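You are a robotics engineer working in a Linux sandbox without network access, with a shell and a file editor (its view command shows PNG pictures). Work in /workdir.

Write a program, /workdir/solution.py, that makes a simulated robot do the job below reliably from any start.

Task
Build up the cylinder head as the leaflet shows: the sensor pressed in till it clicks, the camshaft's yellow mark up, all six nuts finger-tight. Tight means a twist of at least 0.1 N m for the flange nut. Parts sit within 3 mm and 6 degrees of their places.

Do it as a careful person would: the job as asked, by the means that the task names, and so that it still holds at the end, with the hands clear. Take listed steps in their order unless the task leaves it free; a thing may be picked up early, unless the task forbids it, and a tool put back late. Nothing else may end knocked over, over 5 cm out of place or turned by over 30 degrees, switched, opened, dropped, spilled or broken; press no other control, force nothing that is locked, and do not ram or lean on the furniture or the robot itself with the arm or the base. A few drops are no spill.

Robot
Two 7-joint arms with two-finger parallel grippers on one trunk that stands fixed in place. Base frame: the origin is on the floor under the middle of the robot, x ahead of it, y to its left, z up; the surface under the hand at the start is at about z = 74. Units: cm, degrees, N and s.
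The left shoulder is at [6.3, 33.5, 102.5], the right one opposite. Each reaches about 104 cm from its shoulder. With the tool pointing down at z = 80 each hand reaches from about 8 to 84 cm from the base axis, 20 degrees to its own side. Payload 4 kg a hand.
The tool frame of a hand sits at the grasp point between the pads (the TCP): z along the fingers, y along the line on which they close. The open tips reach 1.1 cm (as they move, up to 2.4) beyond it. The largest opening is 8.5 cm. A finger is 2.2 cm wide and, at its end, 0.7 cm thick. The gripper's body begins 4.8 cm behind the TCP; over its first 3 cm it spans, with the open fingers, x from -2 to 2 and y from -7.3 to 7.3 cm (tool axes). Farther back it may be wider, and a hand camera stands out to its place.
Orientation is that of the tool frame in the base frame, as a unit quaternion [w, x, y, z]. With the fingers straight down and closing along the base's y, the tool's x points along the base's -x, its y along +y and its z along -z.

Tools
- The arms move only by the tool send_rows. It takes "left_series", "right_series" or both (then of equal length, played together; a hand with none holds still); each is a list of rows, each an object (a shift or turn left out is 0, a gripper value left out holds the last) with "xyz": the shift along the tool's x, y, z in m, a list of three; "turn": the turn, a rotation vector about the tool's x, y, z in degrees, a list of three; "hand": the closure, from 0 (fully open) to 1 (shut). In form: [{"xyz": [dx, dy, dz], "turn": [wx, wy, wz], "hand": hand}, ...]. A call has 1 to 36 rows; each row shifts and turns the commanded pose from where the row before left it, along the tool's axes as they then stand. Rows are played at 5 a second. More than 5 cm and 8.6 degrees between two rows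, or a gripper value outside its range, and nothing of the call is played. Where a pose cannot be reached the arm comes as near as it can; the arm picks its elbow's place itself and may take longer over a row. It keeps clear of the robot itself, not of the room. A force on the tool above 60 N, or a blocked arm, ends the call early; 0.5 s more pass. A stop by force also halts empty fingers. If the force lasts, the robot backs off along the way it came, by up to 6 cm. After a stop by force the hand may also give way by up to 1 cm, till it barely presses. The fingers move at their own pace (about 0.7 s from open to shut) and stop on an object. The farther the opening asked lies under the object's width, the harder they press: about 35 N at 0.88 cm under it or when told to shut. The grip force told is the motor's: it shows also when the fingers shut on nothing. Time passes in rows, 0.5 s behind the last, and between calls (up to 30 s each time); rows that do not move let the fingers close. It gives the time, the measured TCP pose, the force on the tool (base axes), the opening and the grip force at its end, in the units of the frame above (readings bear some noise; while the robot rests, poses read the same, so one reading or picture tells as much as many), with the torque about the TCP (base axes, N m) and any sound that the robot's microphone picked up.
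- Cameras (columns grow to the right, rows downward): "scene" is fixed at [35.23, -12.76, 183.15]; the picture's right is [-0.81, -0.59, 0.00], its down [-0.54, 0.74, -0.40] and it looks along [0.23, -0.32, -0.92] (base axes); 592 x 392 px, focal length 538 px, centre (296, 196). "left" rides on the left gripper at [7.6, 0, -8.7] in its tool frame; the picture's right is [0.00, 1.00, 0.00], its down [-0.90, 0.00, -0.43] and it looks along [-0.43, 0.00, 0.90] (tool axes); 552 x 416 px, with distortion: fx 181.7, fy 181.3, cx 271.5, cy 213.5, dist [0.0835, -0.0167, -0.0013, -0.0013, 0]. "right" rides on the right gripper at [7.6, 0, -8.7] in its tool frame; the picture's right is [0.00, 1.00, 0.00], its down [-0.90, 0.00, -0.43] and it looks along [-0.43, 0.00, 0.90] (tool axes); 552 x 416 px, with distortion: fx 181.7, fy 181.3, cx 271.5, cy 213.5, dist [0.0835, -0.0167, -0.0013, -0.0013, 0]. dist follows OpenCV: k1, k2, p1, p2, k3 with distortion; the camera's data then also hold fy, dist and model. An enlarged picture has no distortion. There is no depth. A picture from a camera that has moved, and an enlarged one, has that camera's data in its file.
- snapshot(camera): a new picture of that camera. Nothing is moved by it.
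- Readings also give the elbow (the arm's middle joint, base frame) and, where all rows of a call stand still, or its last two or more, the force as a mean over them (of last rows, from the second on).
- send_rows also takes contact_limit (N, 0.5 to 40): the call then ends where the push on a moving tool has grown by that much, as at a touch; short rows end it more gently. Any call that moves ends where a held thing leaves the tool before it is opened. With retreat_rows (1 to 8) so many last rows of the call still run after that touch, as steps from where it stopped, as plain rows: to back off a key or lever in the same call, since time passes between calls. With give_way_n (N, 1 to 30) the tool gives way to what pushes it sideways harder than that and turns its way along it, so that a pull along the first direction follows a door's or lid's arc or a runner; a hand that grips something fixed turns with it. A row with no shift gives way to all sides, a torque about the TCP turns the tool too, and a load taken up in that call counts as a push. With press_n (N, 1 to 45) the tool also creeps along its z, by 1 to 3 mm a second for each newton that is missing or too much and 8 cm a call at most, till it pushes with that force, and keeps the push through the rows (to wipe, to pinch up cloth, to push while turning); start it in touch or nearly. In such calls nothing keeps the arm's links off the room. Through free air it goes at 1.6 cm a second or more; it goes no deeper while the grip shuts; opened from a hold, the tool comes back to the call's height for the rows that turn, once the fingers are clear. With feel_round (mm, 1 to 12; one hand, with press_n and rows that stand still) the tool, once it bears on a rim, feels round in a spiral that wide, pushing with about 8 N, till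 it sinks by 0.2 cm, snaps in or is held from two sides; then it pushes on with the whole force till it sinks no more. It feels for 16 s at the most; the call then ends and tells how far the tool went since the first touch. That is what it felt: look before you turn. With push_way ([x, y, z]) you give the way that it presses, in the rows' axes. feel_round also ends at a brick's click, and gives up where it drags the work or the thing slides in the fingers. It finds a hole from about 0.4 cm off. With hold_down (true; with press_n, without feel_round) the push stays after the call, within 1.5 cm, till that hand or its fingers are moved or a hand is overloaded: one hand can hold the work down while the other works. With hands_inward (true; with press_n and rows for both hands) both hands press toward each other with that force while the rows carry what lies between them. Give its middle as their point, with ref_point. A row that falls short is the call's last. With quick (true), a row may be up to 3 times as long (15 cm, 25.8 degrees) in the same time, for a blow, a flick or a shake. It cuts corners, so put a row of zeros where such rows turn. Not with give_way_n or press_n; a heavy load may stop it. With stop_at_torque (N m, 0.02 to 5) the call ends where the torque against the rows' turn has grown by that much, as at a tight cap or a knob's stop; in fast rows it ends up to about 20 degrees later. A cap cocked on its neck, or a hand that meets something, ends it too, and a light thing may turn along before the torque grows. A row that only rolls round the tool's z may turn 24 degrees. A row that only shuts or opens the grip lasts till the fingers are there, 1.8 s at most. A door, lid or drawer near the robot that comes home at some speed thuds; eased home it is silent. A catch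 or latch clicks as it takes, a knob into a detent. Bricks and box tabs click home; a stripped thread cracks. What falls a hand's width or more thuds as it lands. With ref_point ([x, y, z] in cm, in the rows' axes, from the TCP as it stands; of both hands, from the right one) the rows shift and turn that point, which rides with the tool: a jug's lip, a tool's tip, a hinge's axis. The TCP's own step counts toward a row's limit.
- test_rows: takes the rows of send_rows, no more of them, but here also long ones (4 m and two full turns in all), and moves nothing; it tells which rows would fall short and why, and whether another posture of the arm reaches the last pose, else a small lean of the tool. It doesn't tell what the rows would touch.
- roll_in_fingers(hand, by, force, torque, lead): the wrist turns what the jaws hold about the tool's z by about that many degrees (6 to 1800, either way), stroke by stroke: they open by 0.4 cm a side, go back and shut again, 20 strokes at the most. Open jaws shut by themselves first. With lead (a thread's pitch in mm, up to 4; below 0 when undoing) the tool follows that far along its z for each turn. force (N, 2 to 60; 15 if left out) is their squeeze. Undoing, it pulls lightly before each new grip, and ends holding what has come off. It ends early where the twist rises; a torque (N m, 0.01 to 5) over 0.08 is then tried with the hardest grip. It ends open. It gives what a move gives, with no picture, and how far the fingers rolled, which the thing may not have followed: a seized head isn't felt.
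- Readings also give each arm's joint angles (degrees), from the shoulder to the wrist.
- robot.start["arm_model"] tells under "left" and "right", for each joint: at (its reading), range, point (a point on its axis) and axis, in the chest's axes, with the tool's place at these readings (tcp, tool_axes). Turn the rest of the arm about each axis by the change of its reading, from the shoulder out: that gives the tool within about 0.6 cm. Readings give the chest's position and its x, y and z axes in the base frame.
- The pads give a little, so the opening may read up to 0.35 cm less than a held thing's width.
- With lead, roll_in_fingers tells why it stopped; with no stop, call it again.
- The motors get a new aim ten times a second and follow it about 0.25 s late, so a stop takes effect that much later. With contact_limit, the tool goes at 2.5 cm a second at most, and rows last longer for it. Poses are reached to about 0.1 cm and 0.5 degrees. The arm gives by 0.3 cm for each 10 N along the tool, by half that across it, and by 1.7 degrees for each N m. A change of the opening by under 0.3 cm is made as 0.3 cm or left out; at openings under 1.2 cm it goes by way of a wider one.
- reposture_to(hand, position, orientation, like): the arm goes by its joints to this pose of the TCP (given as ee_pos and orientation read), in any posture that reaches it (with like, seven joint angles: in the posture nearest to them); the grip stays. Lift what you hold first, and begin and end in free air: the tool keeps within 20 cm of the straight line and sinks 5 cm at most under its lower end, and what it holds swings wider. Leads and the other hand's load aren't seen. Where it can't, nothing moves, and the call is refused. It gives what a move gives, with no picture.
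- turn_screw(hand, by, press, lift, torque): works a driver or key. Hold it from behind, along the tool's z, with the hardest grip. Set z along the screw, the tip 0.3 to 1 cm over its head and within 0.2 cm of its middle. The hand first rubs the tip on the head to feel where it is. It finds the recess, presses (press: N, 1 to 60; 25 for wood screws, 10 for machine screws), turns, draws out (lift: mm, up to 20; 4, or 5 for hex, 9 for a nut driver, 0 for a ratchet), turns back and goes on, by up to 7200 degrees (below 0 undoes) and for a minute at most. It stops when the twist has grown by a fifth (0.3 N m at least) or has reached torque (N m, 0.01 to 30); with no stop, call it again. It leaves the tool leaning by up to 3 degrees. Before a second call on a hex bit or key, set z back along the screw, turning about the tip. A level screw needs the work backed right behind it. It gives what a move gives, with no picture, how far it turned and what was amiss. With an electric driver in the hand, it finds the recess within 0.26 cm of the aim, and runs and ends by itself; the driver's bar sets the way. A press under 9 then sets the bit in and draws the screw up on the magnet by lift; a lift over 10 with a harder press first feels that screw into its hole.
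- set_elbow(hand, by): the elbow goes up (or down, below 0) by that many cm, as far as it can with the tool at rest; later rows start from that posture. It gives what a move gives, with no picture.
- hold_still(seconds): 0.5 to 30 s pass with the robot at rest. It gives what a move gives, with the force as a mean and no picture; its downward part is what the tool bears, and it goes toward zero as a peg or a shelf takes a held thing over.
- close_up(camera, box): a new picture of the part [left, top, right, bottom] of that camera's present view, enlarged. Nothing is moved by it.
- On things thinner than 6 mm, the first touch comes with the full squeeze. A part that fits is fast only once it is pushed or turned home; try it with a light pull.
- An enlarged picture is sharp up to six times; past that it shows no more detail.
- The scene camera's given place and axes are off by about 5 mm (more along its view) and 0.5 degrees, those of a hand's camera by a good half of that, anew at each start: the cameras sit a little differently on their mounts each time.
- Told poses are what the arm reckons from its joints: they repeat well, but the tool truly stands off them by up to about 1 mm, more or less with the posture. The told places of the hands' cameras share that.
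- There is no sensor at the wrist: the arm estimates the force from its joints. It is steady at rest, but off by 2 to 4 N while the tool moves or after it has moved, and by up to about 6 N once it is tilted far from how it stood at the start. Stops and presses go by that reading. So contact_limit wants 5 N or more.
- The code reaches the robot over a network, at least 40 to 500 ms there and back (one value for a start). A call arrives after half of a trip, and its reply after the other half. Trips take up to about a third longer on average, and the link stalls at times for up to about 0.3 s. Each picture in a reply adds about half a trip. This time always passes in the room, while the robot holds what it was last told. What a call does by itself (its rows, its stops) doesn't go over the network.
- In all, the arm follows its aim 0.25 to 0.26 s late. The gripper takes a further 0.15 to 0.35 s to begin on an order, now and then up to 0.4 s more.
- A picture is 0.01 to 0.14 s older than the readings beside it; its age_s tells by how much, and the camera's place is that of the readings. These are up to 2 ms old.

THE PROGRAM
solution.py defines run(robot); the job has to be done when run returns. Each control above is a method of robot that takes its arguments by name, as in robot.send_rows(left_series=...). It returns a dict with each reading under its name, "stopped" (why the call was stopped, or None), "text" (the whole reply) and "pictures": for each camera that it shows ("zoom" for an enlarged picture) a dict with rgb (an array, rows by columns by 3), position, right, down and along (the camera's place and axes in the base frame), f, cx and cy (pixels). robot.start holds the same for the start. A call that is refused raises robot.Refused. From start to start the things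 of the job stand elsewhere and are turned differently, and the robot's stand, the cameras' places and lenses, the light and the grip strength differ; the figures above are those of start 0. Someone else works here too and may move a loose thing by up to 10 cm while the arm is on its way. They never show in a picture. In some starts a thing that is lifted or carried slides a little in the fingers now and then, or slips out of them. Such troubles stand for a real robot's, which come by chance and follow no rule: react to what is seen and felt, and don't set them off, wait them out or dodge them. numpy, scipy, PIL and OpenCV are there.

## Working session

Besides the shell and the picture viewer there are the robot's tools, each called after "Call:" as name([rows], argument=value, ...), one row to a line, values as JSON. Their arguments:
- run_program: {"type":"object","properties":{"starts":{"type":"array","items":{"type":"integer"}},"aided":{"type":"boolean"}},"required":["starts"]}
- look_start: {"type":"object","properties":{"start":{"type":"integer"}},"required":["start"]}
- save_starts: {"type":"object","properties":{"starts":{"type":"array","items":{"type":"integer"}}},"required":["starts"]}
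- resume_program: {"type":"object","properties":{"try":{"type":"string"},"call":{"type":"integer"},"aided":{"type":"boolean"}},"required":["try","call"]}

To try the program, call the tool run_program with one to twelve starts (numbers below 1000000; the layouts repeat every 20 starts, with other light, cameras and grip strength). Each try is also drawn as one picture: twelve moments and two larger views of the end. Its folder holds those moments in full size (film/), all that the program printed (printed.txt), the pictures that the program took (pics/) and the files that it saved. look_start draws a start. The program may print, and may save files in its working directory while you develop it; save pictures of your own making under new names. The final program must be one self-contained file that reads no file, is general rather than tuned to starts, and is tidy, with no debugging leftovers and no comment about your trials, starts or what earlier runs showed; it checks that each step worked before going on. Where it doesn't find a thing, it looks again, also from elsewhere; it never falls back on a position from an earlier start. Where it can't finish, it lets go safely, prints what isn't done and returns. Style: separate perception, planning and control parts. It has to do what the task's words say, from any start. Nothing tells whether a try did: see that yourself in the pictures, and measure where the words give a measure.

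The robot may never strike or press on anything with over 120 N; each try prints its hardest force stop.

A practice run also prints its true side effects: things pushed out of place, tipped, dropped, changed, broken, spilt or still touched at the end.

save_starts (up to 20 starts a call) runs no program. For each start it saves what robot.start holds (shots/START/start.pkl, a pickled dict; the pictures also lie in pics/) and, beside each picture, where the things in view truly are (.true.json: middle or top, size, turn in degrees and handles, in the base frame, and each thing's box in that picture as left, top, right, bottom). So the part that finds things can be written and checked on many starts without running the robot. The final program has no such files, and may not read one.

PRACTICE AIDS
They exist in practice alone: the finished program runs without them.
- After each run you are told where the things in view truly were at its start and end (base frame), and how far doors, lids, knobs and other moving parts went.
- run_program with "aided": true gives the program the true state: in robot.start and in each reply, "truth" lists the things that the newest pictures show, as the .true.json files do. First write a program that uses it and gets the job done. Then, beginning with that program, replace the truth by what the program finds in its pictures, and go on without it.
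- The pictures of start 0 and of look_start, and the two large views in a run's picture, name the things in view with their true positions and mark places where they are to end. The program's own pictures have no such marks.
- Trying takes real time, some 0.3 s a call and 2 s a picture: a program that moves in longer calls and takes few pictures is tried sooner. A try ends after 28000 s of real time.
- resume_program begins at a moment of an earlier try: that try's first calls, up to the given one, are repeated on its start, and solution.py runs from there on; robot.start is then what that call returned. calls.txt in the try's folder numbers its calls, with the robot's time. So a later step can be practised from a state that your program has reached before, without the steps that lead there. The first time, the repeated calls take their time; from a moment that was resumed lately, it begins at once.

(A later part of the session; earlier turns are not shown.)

```bash
cd /workdir && cat src/20_pictures.py
```

```text
# ======================================================================================
# Perception: pictures, colours and edges
# ======================================================================================

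# For each material some typical looks: their share, then the mean and the spread of
# log(red / green), log(green / blue) and log(brightness), each less that of the bare bench.
LOOKS = {
    "bench": [(0.80, 0.01, 0.01, -0.03, 0.04, 0.03, 0.13),
              (0.15, -0.08, -0.03, 0.16, 0.04, 0.03, 0.14),
              (0.05, -0.04, -0.03, -0.44, 0.06, 0.04, 0.22)],
    "wood": [(0.43, -0.31, 0.18, 0.59, 0.04, 0.04, 0.14),
             (0.38, -0.23, 0.25, 0.19, 0.04, 0.05, 0.25),
             (0.18, -0.10, 0.29, -0.46, 0.06, 0.11, 0.26)],
    "plate": [(0.72, -0.71, -0.34, -0.18, 0.08, 0.04, 0.32),
              (0.28, -0.49, -0.22, -0.18, 0.12, 0.06, 0.60)],
    "alloy": [(0.74, -0.49, -0.14, 0.66, 0.04, 0.03, 0.27),
              (0.17, -0.41, -0.11, -0.12, 0.08, 0.05, 0.32),
              (0.08, -0.21, -0.01, -0.53, 0.09, 0.09, 0.48)],
    "steel": [(0.54, -0.46, -0.15, 0.58, 0.06, 0.04, 0.32),
              (0.31, -0.15, -0.06, -0.24, 0.08, 0.04, 0.19),
              (0.15, 0.06, 0.02, -0.64, 0.07, 0.04, 0.21)],
    "dark": [(0.43, -0.50, -0.21, -0.11, 0.05, 0.04, 0.38),
             (0.41, -0.39, -0.15, -0.83, 0.09, 0.04, 0.37),
             (0.16, -0.15, -0.08, -1.15, 0.11, 0.07, 0.39)],
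    "brass": [(0.44, -0.29, 0.76, 0.03, 0.06, 0.46, 0.29),
              (0.32, -0.15, 0.63, -0.60, 0.09, 0.30, 0.40),
              (0.24, -0.41, 0.26, 0.61, 0.06, 0.16, 0.27)],
    "blue": [(0.53, -0.97, -0.75, -0.19, 0.08, 0.04, 0.20),
             (0.47, -0.73, -0.63, -0.10, 0.12, 0.07, 0.37)],
    "paper": [(0.84, -0.49, -0.11, 0.82, 0.03, 0.03, 0.19),
              (0.16, -0.40, -0.12, -0.10, 0.26, 0.13, 0.30)],
}
BENCH, WOOD, PLATE, ALLOY, STEEL, DARK, BRASS, BLUE, PAPER, UNKNOWN = range(len(MATERIALS) + 1)
ANY_LOOK = -1.4             # the log density of a colour about which nothing is known
EDGE_BINS = 8
BEVEL = 0.02                # how far off its place an edge may appear


class View:
    """A picture without distortion, with the camera's pose and what stands in its way."""

    def __init__(self, picture, pose, screen=None):
        self.rgb, self.pose, self.screen = picture["rgb"], pose, screen
        self.focal = picture["f"]
        self.centre = np.array([picture["cx"], picture["cy"]]) - 0.5
        self.size = np.array(self.rgb.shape[1::-1])

    @property
    def eye(self):
        return self.pose[:3, 3]

    def project(self, points):
        local = carry(inverse(self.pose), points)
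        return local[..., :2] / np.maximum(local[..., 2:], 0.5) * self.focal + self.centre

    def rays(self, pixels):
        flat = (np.asarray(pixels, float) - self.centre) / self.focal
        return np.concatenate([flat, np.ones_like(flat[..., :1])], -1) @ self.pose[:3, :3].T

    def at_height(self, pixels, height):
        rays = self.rays(pixels)
        return self.eye + rays * (height - self.eye[2]) / np.minimum(rays[..., 2:], -0.05)

    def scale(self, point):
        """Pixels for each cm at that point."""
        return self.focal / max(carry(inverse(self.pose), point)[2], 0.5)

    def scale_at_height(self, height):
        return self.scale(self.at_height(self.size / 2, height))

    def holds(self, pixels, border=4):
        return np.all((pixels > border) & (pixels < self.size - 1 - border), -1)

    def paint(self, canvas, body, origin=(0, 0), zoom=1.0, value=None):
        """Draws the body's prisms, the far ones first, each with its material's number."""
        pixels = np.clip((self.project(body.corners) - origin + 0.5) * zoom - 0.5, -5000, 5000)
        pixels = np.int32(pixels * 16)
        for index in np.argsort(-np.linalg.norm(body.corners.mean(1) - self.eye, axis=1)):
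            cv2.fillConvexPoly(canvas, cv2.convexHull(pixels[index]),
                               int(body.materials[index] if value is None else value), cv2.LINE_8, 4)
        return canvas

    def mask(self, body, grow=0):
        mask = self.paint(np.zeros(self.size[::-1], np.uint8), body, value=1)
        return cv2.dilate(mask, disc(grow)) > 0

    @cached_property
    def blocked(self):
        return self.mask(self.screen, 6) if self.screen else np.zeros(self.size[::-1], bool)

    @cached_property
    def looks(self):
        """The log density of each pixel's colour under each material, and last under none."""
        logs = np.log(cv2.GaussianBlur(np.float32(self.rgb), (0, 0), 0.7) + 6)
        red, green, blue = cv2.split(logs)
        channels = np.array([red - green, green - blue, (red + green + blue) / 3])
        hue, warmth, light = some = channels[:, ::4, ::4]
        reddish = (hue > 0.35) & (hue > warmth + 0.18)
        bench = np.median(some[:, reddish], 1) if reddish.mean() > 0.03 else (0.55, 0.22, np.median(light) - 0.4)
        channels -= np.float32(bench)[:, None, None]
        layers = []
        for material in MATERIALS:
            density = np.full(red.shape, 0.03 * np.exp(ANY_LOOK), np.float32)
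            for share, *look in LOOKS[material]:
                misfit = sum(((value - mean) / spread) ** 2 for value, mean, spread
                             in zip(channels, look[:3], look[3:]))
                density += np.exp(-np.minimum(misfit, 40) / 2) * float(share / 15.75 / np.prod(look[3:]))
            layers.append(np.log(density))
        return np.array([*layers, np.full(red.shape, ANY_LOOK, np.float32)])

    @cached_property
    def smooth(self):
        return cv2.GaussianBlur(np.sqrt(np.float32(self.rgb)), (0, 0), 0.8)

    @cached_property
    def slopes(self):
        """The gradient of the colour that changes most, and the weakest that counts as an edge."""
        dx, dy = (cv2.Sobel(self.smooth, cv2.CV_32F, *order, scale=1 / 8) for order in ((1, 0), (0, 1)))
        strongest = np.argmax(dx ** 2 + dy ** 2, 2)[..., None]
        dx, dy = (np.take_along_axis(d, strongest, 2)[..., 0] for d in (dx, dy))
        return dx, dy, max(0.07, 3.2 * np.percentile(np.hypot(dx, dy), 30))

    @cached_property
    def edge_distances(self):
        """For each direction of an edge, how far the nearest such edge is from each pixel."""
        dx, dy, least = self.slopes
        edges = cv2.Canny(np.int16(dx * 1000), np.int16(dy * 1000), 800 * least, 1300 * least,
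                          L2gradient=True) > 0
        rows, columns = np.nonzero(edges)
        bins = np.arctan2(dy[edges], dx[edges]) / np.pi * EDGE_BINS
        elsewhere = np.ones((EDGE_BINS, *edges.shape), np.uint8)
        elsewhere[:, rows, columns] = np.abs(wrapped(bins - np.arange(EDGE_BINS)[:, None], EDGE_BINS)) > 1.15
        return np.array([cv2.distanceTransform(layer, cv2.DIST_L2, 3) for layer in elsewhere])

    def edge_distance(self, columns, rows, normals):
        bins = np.int32(np.round(np.arctan2(normals[:, 1], normals[:, 0]) / np.pi * EDGE_BINS)) % EDGE_BINS
        width, height = np.int32(self.size)
        columns, rows = np.int32(columns + 0.5).clip(0, width - 1), np.int32(rows + 0.5).clip(0, height - 1)
        return self.edge_distances.take((bins * height + rows) * width + columns)

    def nearest_edges(self, pixels, normals, reach):
        """How far along each normal the best edge lies, and how much it can be trusted."""
        steps = np.arange(-reach - 2, reach + 3)
        across = pixels[:, None] + steps[:, None] * normals[:, None]
        tangents = normals[:, None, ::-1] * [1, -1]
        profile = sum(cv2.remap(self.smooth, np.float32(across + side * tangents), None, cv2.INTER_LINEAR)
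                      for side in (-1.2, 0, 1.2)) / 3
        slope = np.linalg.norm(profile[:, 2:] - profile[:, :-2], axis=2) / 2
        before, middle, after = slope[:, :-2], slope[:, 1:-1], slope[:, 2:]
        peaks = (middle >= before) & (middle > after) & (middle > self.slopes[2])
        merit = peaks * np.sqrt(middle) * np.exp(-(steps[2:-2] / reach) ** 2)
        best = np.arange(len(pixels)), merit.argmax(1)
        bend = np.minimum(before[best] - 2 * middle[best] + after[best], -1e-6)
        return (steps[2:-2][best[1]] + (before[best] - after[best]) / bend / 2,
                peaks[best] * np.minimum(middle[best] / 0.4, 1))


@dataclass
class Fit:
    pose: np.ndarray
    support: float = 0.0    # the share of the visible outline that lies on edges
    samples: int = 0


def outline_in(view, outline):
    """Where the outline's samples are, in space and in the picture, and their normals there."""
    points, tangents = outline[:, :3], outline[:, 3:6]
    points = points + outline[:, 6:7] * unit(np.cross(tangents, points - view.eye))
    pixels = view.project(points)
    return points, pixels, unit(view.project(points + 0.01 * tangents) - pixels)[:, ::-1] * [1, -1]


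def visible_outline(view, body, screens):
    """Which samples of the placed body's outline the view shows."""
    points, pixels, _ = outline_in(view, body.outline)
    back = unit(view.eye - points)
    shown = view.holds(pixels) & (np.abs(np.sum(back * body.outline[:, 3:6], 1)) < 0.97)
    for other, shrink in ((body, 0.02), *((screen, 0.0) for screen in screens if screen)):
        if not shown.any():
            break
        corners = view.project(other.corners)
        other = other.only(np.all((corners.max(1) > pixels[shown].min(0))
                                  & (corners.min(1) < pixels[shown].max(0)), 1))
        if len(other.planes):
            enter, leave = other.crossings(points[shown], back[shown], shrink)
            shown[shown] = ~np.any(leave > np.maximum(enter, 0.05 + body.outline[shown, 7:]), 1)
    return shown


def fit_edges(view, body, pose, frame, spread, screen=None, coarse=True):
    """Moves the body so that its outline falls on the picture's edges.

    It is free to shift along and to turn about the frame's axes by about the six spreads. As its
    edges are bevelled, it may also look a little smaller or larger than it is.
    """
    centre = body.outline[:, :3].mean(0)
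    spread = np.r_[spread, BEVEL / np.linalg.norm(body.outline[:, :3].std(0))]
    step, chance = np.zeros(7), np.random.default_rng(0)

    def posed():
        return frame @ nudge((step * spread)[:6]) @ inverse(frame) @ pose

    def linearised(shown):
        outline, middle = body.at(posed()).outline[shown], carry(posed(), centre)
        outline[:, :3] += step[6] * spread[6] * (outline[:, :3] - middle)
        outline[:, 6] *= 1 + step[6] * spread[6]
        points, pixels, normals = outline_in(view, outline)
        axes = frame[:3, :3].T
        motions = [*axes, *(np.radians(np.cross(axis, points - frame[:3, 3])) for axis in axes), points - middle]
        flow = np.stack([view.project(points + 0.01 * motion) - pixels for motion in motions], -1)
        return pixels, normals, flow * 100 * spread

    for stage in ("coarse", "coarse", 3, 2, 2)[0 if coarse else 2:]:
        if stage != 2:
            shown = visible_outline(view, body.at(posed()), (view.screen, screen))
            if shown.sum() < 15:
                return Fit(pose)
            scale = view.scale(carry(posed(), body.outline[shown, :3].mean(0)))
        pixels, normals, flow = linearised(shown)
        if stage == "coarse":
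            some = chance.permutation(len(pixels))[:250]
            step[:6] += best_guess(view, pixels[some], normals[some], flow[some, :, :6], step[:6], chance)
            continue
        offsets, trust = view.nearest_edges(pixels, normals, stage + int(scale / 50))
        rates, change = np.einsum("ni,nik->nk", normals, flow), np.zeros(7)
        for _ in range(6):
            weights = trust / (1 + ((rates @ change - offsets) / (0.3 * stage + scale / 200)) ** 2) ** 2
            change = np.linalg.solve(rates.T @ (rates * weights[:, None]) + np.eye(7),
                                     rates.T @ (weights * offsets) - step)
        step += change
    pixels, normals, _ = linearised(shown)
    near = view.edge_distance(*pixels.T, normals) <= max(1.0, 0.035 * scale)
    return Fit(posed(), near.mean(), len(near))


def best_guess(view, pixels, normals, flow, step, chance):
    """The change, among random ones that narrow round by round, that best meets the edges."""
    mean, root = np.zeros(6), np.eye(6)
    for _ in range(7):
        guesses = mean + chance.standard_normal((300, 6)) @ root.T
        guesses[0] = mean
        slack = max(1.0, 0.4 * np.sqrt(np.mean((flow @ root) ** 2) * 6))
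        distance = view.edge_distance(
            *(np.float32(pixels[:, axis] + guesses @ flow[:, axis].T) for axis in (0, 1)), normals)
        merit = np.mean(1 / (1 + (distance / slack) ** 2), 1) - 0.002 * np.sum((step + guesses) ** 2, 1)
        best = guesses[np.argsort(-merit)[:24]]
        mean, root = best.mean(0), np.linalg.cholesky(0.8 * np.cov(best.T) + 0.15 * root @ root.T)
    return best[0]


def gains_over(view, background):
    """How much better each material explains each pixel than the background that is expected.

    The last layer tells how far the background fails to explain it. Where nothing is
    expected, all layers are zero.
    """
    expected = np.full(background.shape, -np.inf, np.float32)
    for material in (BENCH, WOOD, PLATE):
        near = cv2.dilate(np.uint8(background == material), disc(2)) > 0
        np.maximum(expected, view.looks[material], out=expected, where=near)
    gains = np.clip(view.looks - np.maximum(expected, ANY_LOOK), -1.8, 3)
    gains[UNKNOWN] = np.clip(ANY_LOOK - expected, 0, 3)
    gains[STEEL] = np.maximum(gains[STEEL], -0.3)                   # it mirrors the background
    gains[WOOD] = np.maximum(gains[WOOD], gains[UNKNOWN] - 3)       # other things may lie on it
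    return gains * (background != UNKNOWN)


def match_colours(view, gains, body, poses, reach, detail=30):
    """Slides the body, in each of the poses, over the picture by up to reach cm.

    It gives the best place of each as (score, pose), the best first. The score counts the
    colour gain inside the body, less what is unexplained just round it, in cm2.
    """
    middle = carry(poses[0], body.points).mean(0)
    scale, centre = view.scale(middle), view.project(middle)
    half = max(np.abs(view.project(carry(pose, body.points)) - centre).max() for pose in poses)
    zoom = min(1.0, detail / 2 / half)
    inner, slide = int(half * zoom) + 4, int(np.ceil(reach * scale * zoom))
    origin = centre + 0.5 - (inner + 0.5) / zoom
    layers = [*np.unique(body.materials), UNKNOWN]
    corner, finer = centre - (inner + slide + 0.25) / zoom, 2 * (2 * (inner + slide) + 1)
    window = np.array([cv2.resize(
        cv2.warpAffine(gains[layer], np.c_[np.eye(2) / zoom / 2, corner], (finer, finer),
                       flags=cv2.INTER_LINEAR | cv2.WARP_INVERSE_MAP),
        None, fx=0.5, fy=0.5, interpolation=cv2.INTER_AREA) for layer in layers])
    templates = []
    for pose in poses:
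        labels = view.paint(np.full((2 * inner + 1,) * 2, UNKNOWN, np.uint8), body.at(pose), origin, zoom)
        template = np.float32(labels == np.array(layers)[:, None, None])
        template[-1] = -0.5 * (cv2.erode(template[-1], disc(1)) - cv2.erode(template[-1], disc(3)))
        templates.append(template)
    shape = (fft.next_fast_len(finer // 2, True),) * 2
    spectra = fft.rfft2(window, shape) * fft.rfft2(templates, shape).conj()
    found = []
    for pose, scores in zip(poses, fft.irfft2(spectra.sum(1), shape)[:, :2 * slide + 1, :2 * slide + 1]):
        _, score, _, place = cv2.minMaxLoc(scores)
        offset = view.at_height(centre + (np.array(place) - slide) / zoom, middle[2]) - middle
        found.append((score / (scale * zoom) ** 2, moved(pose, offset)))
    return sorted(found, key=lambda match: -match[0])


def blobs(mask, least):
    """The pixels (column, row) of each patch of the mask with at least that many, largest first."""
    count, labels, stats, _ = cv2.connectedComponentsWithStats(np.uint8(mask))
    order = sorted(range(1, count), key=lambda index: -stats[index, cv2.CC_STAT_AREA])
    return [np.argwhere(labels == index)[:, ::-1] for index in order
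            if stats[index, cv2.CC_STAT_AREA] >= least]


def true_mount(picture, mount):
    """The camera's pose on the tool, from a picture of the open fingers; None if they are not made out."""
    marks, view, fit = gripper_marks(), View(picture, mount), Fit(np.eye(4))
    for ahead in (0, -0.6, 0.6, -1.2, 1.2):
        pose = shift(*ahead * mount[:3, 2])
        for size in (1.0, 0.5, 0.3):
            trial = fit_edges(view, marks, pose, mount, size * np.array([0.3, 0.3, 0.3, 0.5, 0.5, 0.5]))
            pose, fit = trial.pose, max(fit, trial, key=lambda fit: fit.support)
    return inverse(fit.pose) @ mount if fit.support > 0.7 else None
```

```bash
cd /workdir && cat src/25_scene.py src/27_checks.py
```

```text
# ======================================================================================
# Perception: the things on the bench
# ======================================================================================

BENCH_HEIGHT = 74.0
LEAST_SUPPORT, FAIR_SUPPORT, GOOD_SUPPORT = 0.38, 0.49, 0.58
TIPPINGS = np.array([turn(Y, pitch) @ turn(X, roll) for pitch in range(-20, 21, 2) for roll in range(-20, 21, 2)])


def camera_pose(picture):
    axes = np.array([picture["right"], picture["down"], picture["along"]]).T
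    return pose_of(Rotation.from_matrix(axes).as_matrix(), picture["position"])


def swivelled(kind, pose, yaws):
    """The pose, turned by each yaw about the upright through the thing's middle."""
    middle = shift(*carry(pose, kind.middle))
    return [middle @ turn(Z, yaw) @ inverse(middle) @ pose for yaw in yaws]


def distinct(matches, count, apart=(3, 40)):
    """The best matches whose poses differ by more than that distance or angle."""
    kept = []
    for match in sorted(matches, key=lambda match: -match[0]):
        if len(kept) < count and all(np.any(np.array(gap_between(match[1], other[1])) > apart) for other in kept):
            kept.append(match)
    return kept


def bench_points(view, level):
    """The points of the bench's top that the view shows bare."""
    bare = view.looks[BENCH] > np.delete(view.looks, [BENCH, STEEL], 0).max(0)
    patches = blobs(cv2.morphologyEx(np.uint8(bare), cv2.MORPH_OPEN, disc(3)), 1500)
    pixels = np.vstack([np.zeros((0, 2)), *(patch[::3] for patch in patches)])
    return view.at_height(pixels[view.rays(pixels)[:, 2] < -0.2], level)


def inside(outline, point):
    """How far the point lies inside a convex outline on the bench."""
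    return cv2.pointPolygonTest(outline, (float(point[0]), float(point[1])), True)


def find_large(view, kind, spots, yaws, fits_in):
    """Finds a large thing that stands near one of the spots, turned by one of yaws(spot)."""
    gains = gains_over(view, np.where(view.blocked, UNKNOWN, BENCH))
    matches = [match_colours(view, gains, kind.body, [moved(turn(Z, yaw), spot) for yaw in yaws(spot)], 9)[0]
               for spot in spots]
    things = [Thing(kind, np.eye(4), 0.0)]
    for _, pose in distinct([match for match in matches if fits_in(match[1])], 6, (4, 15)):
        for _ in range(2):
            _, pose = match_colours(view, gains, kind.body, swivelled(kind, pose, range(-8, 9, 2)), 3, 80)[0]
        fit = fit_edges(view, kind.body, pose, pose, (0.7, 0.7, 0.4, 0.1, 0.1, 2))
        things.append(Thing(kind, fit.pose, fit.support))
    return max(things, key=lambda thing: thing.support)


def find_head(view):
    """The head, which stands on the bench and faces the robot; None where it is not seen."""
    points = bench_points(view, BENCH_HEIGHT)
    points = points[np.hypot(*points[:, :2].T) < 125]
    if len(points) < 100:
        return None
    bench = cv2.convexHull(np.float32(points[:, :2]))
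    spots = [np.array([x, y, BENCH_HEIGHT]) for x in range(0, 106, 13) for y in range(-91, 92, 13)
             if inside(bench, (x, y)) > 0 and np.hypot(x, y) < 105]
    head = find_large(view, HEAD, spots, lambda spot: heading(spot) - 90 + np.arange(-72, 73, 12),
                      lambda pose: inside(bench, pose[:3, 3]) > 5)
    return head if head.support > 0.5 else None


def find_leaflet(view, head):
    """The leaflet, which stands behind the head and faces it; None where it is not seen."""
    spots = carry(head.pose, [(x, y, 0) for x in range(-26, 27, 13) for y in (22, 35)])
    leaflet = find_large(view, LEAFLET, spots, lambda spot: heading(head.pose[:3, 0]) + np.arange(-30, 31, 10),
                         lambda pose: True)
    return leaflet if leaflet.support > 0.5 else None


def is_tipped(pose):
    return np.abs(pose[2, :3]).max() < np.cos(np.radians(1.5))


def stands_out(view, gains, thing):
    """Whether the thing's silhouette differs from the background; of a standing adjuster, its top."""
    body = thing.body
    if thing.kind is ADJUSTER and thing.pose[2, 2] > 0.9:
        body = body.only([-2, -1])
    region = view.mask(body)
    judged = region & gains.any(0)
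    return judged.sum() > 0.35 * region.sum() and np.mean(gains[UNKNOWN, judged] > 1) > 0.6


def rule_out(thing, other):
    """Whether the two cannot both be there."""
    if thing.kind is other.kind and thing.kind not in SMALL_KINDS:
        return True
    apart = np.linalg.norm(thing.middle - other.middle)
    return apart < 1.0 or (apart < thing.kind.radius + other.kind.radius and (
        thing.body.contains(other.skin, -0.25).any() or other.body.contains(thing.skin, -0.25).any()))


def marked_roll(view, pose):
    """The camshaft's pose, rolled so that its mark falls where the view shows yellow and its cams on edges."""
    red, green, blue = cv2.split(np.float32(view.rgb) + 6)
    yellow = np.float32((green > 2.1 * blue) & (green > 0.65 * red))
    yellow = cv2.GaussianBlur(yellow, (0, 0), 0.3 * view.scale(pose[:3, 3]))
    mark = CAMSHAFT.body.only(CAMSHAFT.body.materials == BRASS)
    rolled = [pose @ turn(X, roll) for roll in sorted(range(-180, 180, 4), key=abs)]
    matches = distinct([(yellow[view.mask(mark.at(pose))].sum(), pose) for pose in rolled], 2, (3, 50))
    fits = [fit_edges(view, CAMSHAFT.body, pose, pose, (0.1, 0.1, 0.1, 5, 0.3, 0.3), coarse=False)
            for score, pose in matches if score >= 0.5 * matches[0][0]]
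    return max(fits, key=lambda fit: fit.support).pose


class Scene:
    """What is known of the bench: the fixtures, the loose parts and those that are fitted."""

    def __init__(self, head):
        self.head, self.fixtures = head, [head]
        self.loose, self.fitted, self.clutter = [], [], []
        self.flat = Relief(head.pose @ shift(-80, -40), 0.1, np.full((900, 1650), self.level, np.float32))
        self.bare = Relief(self.flat.frame, 1.0, np.zeros((90, 165), np.uint8))
        self.bench = np.float32(carry(head.pose, lifted(rectangle(both(20), both(10)), 0, 2))[:, :2])
        self.lay_ground()

    @property
    def level(self):
        return self.head.pose[2, 3]

    def lay_ground(self):
        """Maps the tops of all that stays in place. Beyond the bench's sides and back it puts walls."""
        ground = self.flat.raised_by(*(thing.body for thing in self.fixtures))
        self.footing = ground.widened(-0.2)
        corners = np.int32(ground.cells(lifted(self.bench, self.level, 2)))
        free = cv2.fillConvexPoly(np.zeros(ground.heights.shape, np.uint8), corners, 1)
        free[:int(ground.cells(carry(self.head.pose, -7 * Y))[1]), corners[:, 0].min():corners[:, 0].max()] = 1
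        self.ground = ground.raised_by(*self.clutter)
        np.maximum(self.ground.heights, self.level + 14, out=self.ground.heights, where=free == 0)

    def things(self, but=None):
        return [thing for thing in (*self.fixtures, *self.fitted, *self.loose) if thing is not but]

    def screen(self, but=None):
        return join(*(thing.body for thing in self.things(but)))

    def one(self, kind):
        return next((thing for thing in self.things() if thing.kind is kind), None)

    def lacks(self, seats):
        """Whether fewer loose parts of some kind are known than there are empty seats for them."""
        needed = Counter(seat.kind for seat in seats if not seat.thing)
        return bool(needed - Counter(thing.kind for thing in self.loose if thing.support > FAIR_SUPPORT))

    def inland(self, points):
        """How far each point lies inside the bench's known outline."""
        sides = unit(np.roll(self.bench, -1, 0) - self.bench)[:, ::-1] * [-1, 1]
        return (points[..., :2] @ sides.T - np.sum(sides * self.bench, 1)).min(-1)

    def note_bench(self, view):
        """Adds what the view shows bare to what is known of the bench's top."""
        seen, cells = self.bare.heights, np.int32(np.round(self.bare.cells(bench_points(view, self.level))))
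        cells = cells[np.all((cells >= 0) & (cells < seen.shape[::-1]), 1)]
        seen[cells[:, 1], cells[:, 0]] = 1
        for whole in blobs(cv2.morphologyEx(seen, cv2.MORPH_CLOSE, disc(2)), 100)[:1]:
            self.bench = cv2.convexHull(np.float32(np.vstack([self.bare.points(whole)[:, :2], self.bench])))[:, 0]

    def gains(self, view, known):
        """The colour gains over the flat tops of the bench and of these things."""
        rows, columns = np.mgrid[2:view.size[1]:4, 2:view.size[0]:4]
        on_bench = self.inland(view.at_height(np.dstack([columns, rows]), self.level)) > 0.3
        background = cv2.resize(np.uint8(np.where(on_bench, BENCH, UNKNOWN)), tuple(view.size),
                                interpolation=cv2.INTER_NEAREST)
        view.paint(background, join(*(thing.body for thing in known)))
        plain = np.uint8(np.isin(background, (BENCH, WOOD, PLATE)) & ~view.blocked)
        background[cv2.erode(plain, disc(1 + 0.08 * view.scale_at_height(self.level))) == 0] = UNKNOWN
        return gains_over(view, background)

    def resting_poses(self, view, kind, pose):
        """The poses near that one, seen at the same place, in which the thing may rest."""
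        def along_ray(pose, rise):
            middle = carry(pose, kind.middle)
            return moved(pose, view.at_height(view.project(middle), middle[2] + rise) - middle)

        def dropped(pose, tippings):
            for _ in range(3):
                middle = shift(*carry(pose, kind.middle))
                tipped = middle @ tippings @ inverse(middle) @ pose
                gaps = self.footing.clearance(tipped, kind.skin)
                best = np.argmax(gaps - 0.3 * np.sqrt(1 - np.minimum(tippings[:, 2, 2], 1)))
                if abs(gaps[best]) < 0.1:
                    overhangs = self.ground.clearance([middle], [0 * Z])[0] > 0.4 + np.ptp(carry(pose, kind.skin)[:, 2]) / 2
                    return [] if overhangs and len(tippings) == 1 else [along_ray(tipped[best], -gaps[best])]
                pose = along_ray(pose, -gaps[best])
            return []

        lowest = carry(pose, kind.skin)[:, 2].min()
        on_bench = along_ray(pose, self.level - lowest)
        if kind in WOODEN_KINDS:
            return [on_bench]
        poses = [resting for start in (on_bench, along_ray(on_bench, PLATE_TOP), pose)
                 for tippings in (np.eye(4)[None], TIPPINGS)[kind is CAMSHAFT:] for resting in dropped(start, tippings)]
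        return [pose for _, pose in distinct([(-index, pose) for index, pose in enumerate(poses)], 3, (0.3, 3))]

    def settle(self, view, kind, pose, leeway, screen, coarse=True):
        """Fits the thing to the view's edges; a tipped thing is free to tip further."""
        frame = moved(turn(Z, heading(pose[:3, 0])), carry(pose, kind.middle))
        tipping = (0.15, 3, 3) if is_tipped(pose) else (0.01, 0.02, 0.02)
        swivel = 15 if kind is NUT and coarse else leeway * 30 / kind.radius
        if kind is CAMSHAFT:
            rough = fit_edges(view, kind.body, pose, frame, (2 * leeway, leeway, 0.15, 0.01, 1, 1), screen, coarse)
            pose, tipping, coarse = marked_roll(view, rough.pose), (0.15, 5, 1), False
            frame = moved(frame, carry(pose, kind.middle) - frame[:3, 3])
        fit = fit_edges(view, kind.body, pose, frame, (leeway, leeway, *tipping, swivel), screen, coarse)
        return Thing(kind, fit.pose, fit.support, fit.samples)

    def recognise(self, view, gains, kinds, patch):
        """The thing of one of these kinds that best explains a patch of the picture, or None."""
        screen = join(*(thing.body for thing in self.fixtures))
        ray = unit(view.rays(patch[len(patch) // 2]))
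        enter, leave = screen.crossings([view.eye], [ray])
        level = max([self.level, *(view.eye[2] + ray[2] * enter[leave > enter])]) if kinds[0].radius < 4 else self.level
        spot = view.at_height(patch.mean(0), level + 0.8) - 0.8 * Z
        size = np.linalg.norm(patch - patch.mean(0), axis=1).max() / view.scale(spot)
        matches = []
        for kind in [kind for kind in kinds if kind.radius < 4 * size]:
            reach = abs(size - kind.radius) + 0.15 * kind.radius + 0.5
            for rest, like in kind.rests:
                poses = [kind.laid(rest, yaw, spot) for yaw in range(0, 360 // like, 15 if kind.radius < 5 else 6)]
                found = match_colours(view, gains, kind.body, poses, reach, 22 + 2 * kind.radius)
                matches += [(*match, kind) for match in distinct(found, 2)]
        matches.sort(key=lambda match: -match[0])
        rivals = []
        for score, pose, kind in matches[:6]:
            if score < max(0.6 * matches[0][0], 0.25 * kind.radius ** 2):
                continue
            _, pose = match_colours(view, gains, kind.body, swivelled(kind, pose, range(-6, 7, 3)), 0.5, 70)[0]
            for resting in self.resting_poses(view, kind, pose):
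                thing = self.settle(view, kind, resting, 0.12 + 0.015 * kind.radius, screen)
                if thing.support > LEAST_SUPPORT and stands_out(view, gains, thing):
                    rivals.append((thing, 0.7 * score / matches[0][0] - 0.03 * is_tipped(resting) - 0.2 * (resting[2, 2] < -0.5)))
        most = max([20, *(thing.evidence for thing, _ in rivals)])
        return max(rivals, key=lambda rival: rival[1] + 0.5 * rival[0].evidence / most, default=[None])[0]

    def shows(self, view, thing):
        """Whether the view shows enough of the thing to judge by."""
        points = thing.skin[np.linspace(0, len(thing.kind.skin) - 1, 60, dtype=int)]
        points = points[view.holds(view.project(points))]
        column, row = np.int32(view.project(points)).T
        points = points[~view.blocked[row, column]]
        if len(points) < {CAMSHAFT: 58, **dict.fromkeys(WOODEN_KINDS, 40)}.get(thing.kind, 52):
            return False
        enter, leave = self.head.body.crossings(points, unit(view.eye - points), 0.1)
        return np.sum(~np.any(leave > np.maximum(enter, 0), 1)) > 35

    def observe(self, view, kinds, afresh=None):
        """Brings the beliefs about things of these kinds in line with the view."""
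        beliefs, doubted = self.fixtures if kinds is WOODEN_KINDS else self.loose, []
        for thing in [thing for thing in beliefs if thing.kind in kinds and self.shows(view, thing)]:
            again = self.settle(view, thing.kind, thing.pose, 0.1, self.screen(but=thing), False)
            if again.support < max(GOOD_SUPPORT, thing.support - 0.1) or thing is afresh:
                beliefs.remove(thing)
                doubted.append(thing)
            thing.support, thing.samples = again.support, again.samples
            thing.pose = again.pose if again.support > GOOD_SUPPORT else thing.pose
        gains = self.gains(view, self.things() if kinds is SMALL_KINDS else self.fixtures)
        scale = view.scale_at_height(self.level)
        odd = np.uint8(gains[WOOD if kinds is WOODEN_KINDS else UNKNOWN] > 1.2)
        odd = cv2.morphologyEx(odd, cv2.MORPH_CLOSE, disc(1))
        regions = [view.mask(thing.body) & gains.any(0) for thing in doubted]
        doubted = [thing for thing, region in zip(doubted, regions)
                   if thing.support > GOOD_SUPPORT or odd[region].sum() >= 0.15 * region.sum()]
        while True:
            wanted = [kind for kind in kinds if kind in SMALL_KINDS or not self.one(kind)]
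            solid = cv2.morphologyEx(odd, cv2.MORPH_OPEN, disc(0.3 * scale))
            patches = wanted and blobs(solid, 0.5 * (scale * min(kind.radius for kind in wanted) ** 0.7) ** 2)
            if not patches:
                break
            thing = self.recognise(view, gains, wanted, patches[0])
            covered = thing and view.mask(thing.body, 0.2 * scale)
            if thing and np.any(solid[covered]) and self.shows(view, thing):
                rivals = [thing, *(other for other in beliefs + doubted if rule_out(thing, other))]
                beliefs[:], doubted = ([other for other in some if other not in rivals] for some in (beliefs, doubted))
                beliefs.append(max(rivals, key=lambda rival: rival.evidence))
                gains[:, covered], odd[covered] = 0, 0
            else:
                odd[patches[0][:, 1], patches[0][:, 0]] = 0
        beliefs += doubted

    def unexplained(self, view, thickness):
        """The patches of the view, at least so thick, that nothing known explains, as points on the bench."""
        odd = np.uint8(self.gains(view, self.things())[UNKNOWN] > 1.2)
        odd = cv2.morphologyEx(odd, cv2.MORPH_OPEN, disc(thickness / 2 * view.scale_at_height(self.level)))
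        return [view.at_height(patch, self.level) for patch in blobs(odd, 12)]

    def note_clutter(self, view):
        """Takes every bulky thing that is not known for a tall obstacle."""
        for patch in self.unexplained(view, 4.5):
            corners = cv2.boxPoints(cv2.minAreaRect(np.float32(patch[:, :2])))
            self.clutter.append(prism("dark", corners, self.level, self.level + 24))

    def relief(self):
        """The tops of everything, in coarse cells."""
        return self.ground.raised_by(*(thing.body for thing in (*self.fitted, *self.loose))).coarser(4)

    def relief_around(self, kind, pose):
        """In fine cells, the tops that fingers have to mind at a part in that pose."""
        middle = carry(pose, kind.middle)
        others = [thing.body for thing in (*self.fitted, *self.loose) if thing.kind is not kind
                  or (kind is not CAMSHAFT and np.linalg.norm(thing.middle - middle) > 0.8)]
        return self.ground.around(middle, 16).raised_by(*others).hollowed(kind.body.at(pose))


# ======================================================================================
# Perception: the head from close by, and the parts in the hand and in their seats
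# ======================================================================================

def head_near(view, scene, point, leeway, screen=None):
    """The head's pose as the view shows it near that point."""
    frame = pose_of(scene.head.pose[:3, :3], point)
    screens = [thing.body for thing in (*scene.fitted, *scene.loose)] + ([screen] if screen else [])
    return fit_edges(view, HEAD.body, scene.head.pose, frame, (leeway, leeway, 0.03, 0.02, 0.02, 2 * leeway),
                     join(*screens) if screens else None, leeway > 0.1)


def view_error(view, scene, point, screen=None):
    """How far off its place the view shows the head near that point."""
    fit = head_near(view, scene, point, 0.1, screen)
    if fit.support < 0.7:
        fit = max(fit, head_near(view, scene, point, 0.2, screen), key=lambda fit: fit.support)
    return (carry(fit.pose @ inverse(scene.head.pose), point) - point) * (fit.support > FAIR_SUPPORT)


def lying_pose(view, scene, thing):
    """Fits a loose part anew, from close by. It gives None where it is no longer there."""
    frame = shift(*thing.middle)
    fit = fit_edges(view, thing.kind.body, thing.pose, frame,
                    (0.12, 0.12, 0.005, 0.05, 0.05, 4 / thing.kind.radius), scene.screen(but=thing))
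    if fit.samples < 30:
        return thing.pose
    return fit.pose if fit.support > LEAST_SUPPORT else None


def held_pose(view, tool, load):
    """Fits the part between the pads, and tells whether it has slid along them or swivelled on them."""
    contact = tool @ shift(z=1.6) @ turn(Y, angle_about(Y, Z, -tool[2, :3]))
    swivel, roll = 8 / max(1.0, load.kind.radius / 3), 5 if load.kind is CAMSHAFT else 0.7
    steady, free = (fit_edges(view, load.kind.body, tool @ load.pose, contact, spread) for spread in (
        (0.06, 0.04, 0.02, 0.7, 0.15 * load.kind.radius, 0.7), (0.25, 0.04, 0.4, roll, swivel, roll)))
    fit = free if free.support > steady.support + 0.1 else steady
    held = Thing(load.kind, inverse(tool) @ fit.pose, fit.support)
    return held, fit is free or np.linalg.norm(held.middle - load.middle) > 0.16 + 0.06 * load.kind.radius


def seated_pose(view, scene, thing):
    """Fits a part that has been put into its seat: first as if it sat well, then more freely."""
    kind, screen = thing.kind, scene.screen(but=thing)
    body = kind.body.outlined_above(0.05) if kind is CAP else kind.body     # no seam shows between it and its tower
    pose = marked_roll(view, thing.pose) if kind is CAMSHAFT else thing.pose
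    swing = 2 / kind.radius
    tight = np.array([0.04, 0.04, 0.15, 2 if kind is CAMSHAFT else swing, swing, 8 if kind is NUT else swing])
    well, loosely = (fit_edges(view, body, pose, pose @ shift(*kind.middle), spread, screen)
                     for spread in (tight, np.maximum(tight, [0.4, 0.4, 0.6, *[8 * swing] * 3])))
    fit = loosely if loosely.support > well.support + 0.12 else well
    return Thing(kind, fit.pose, fit.support)
```

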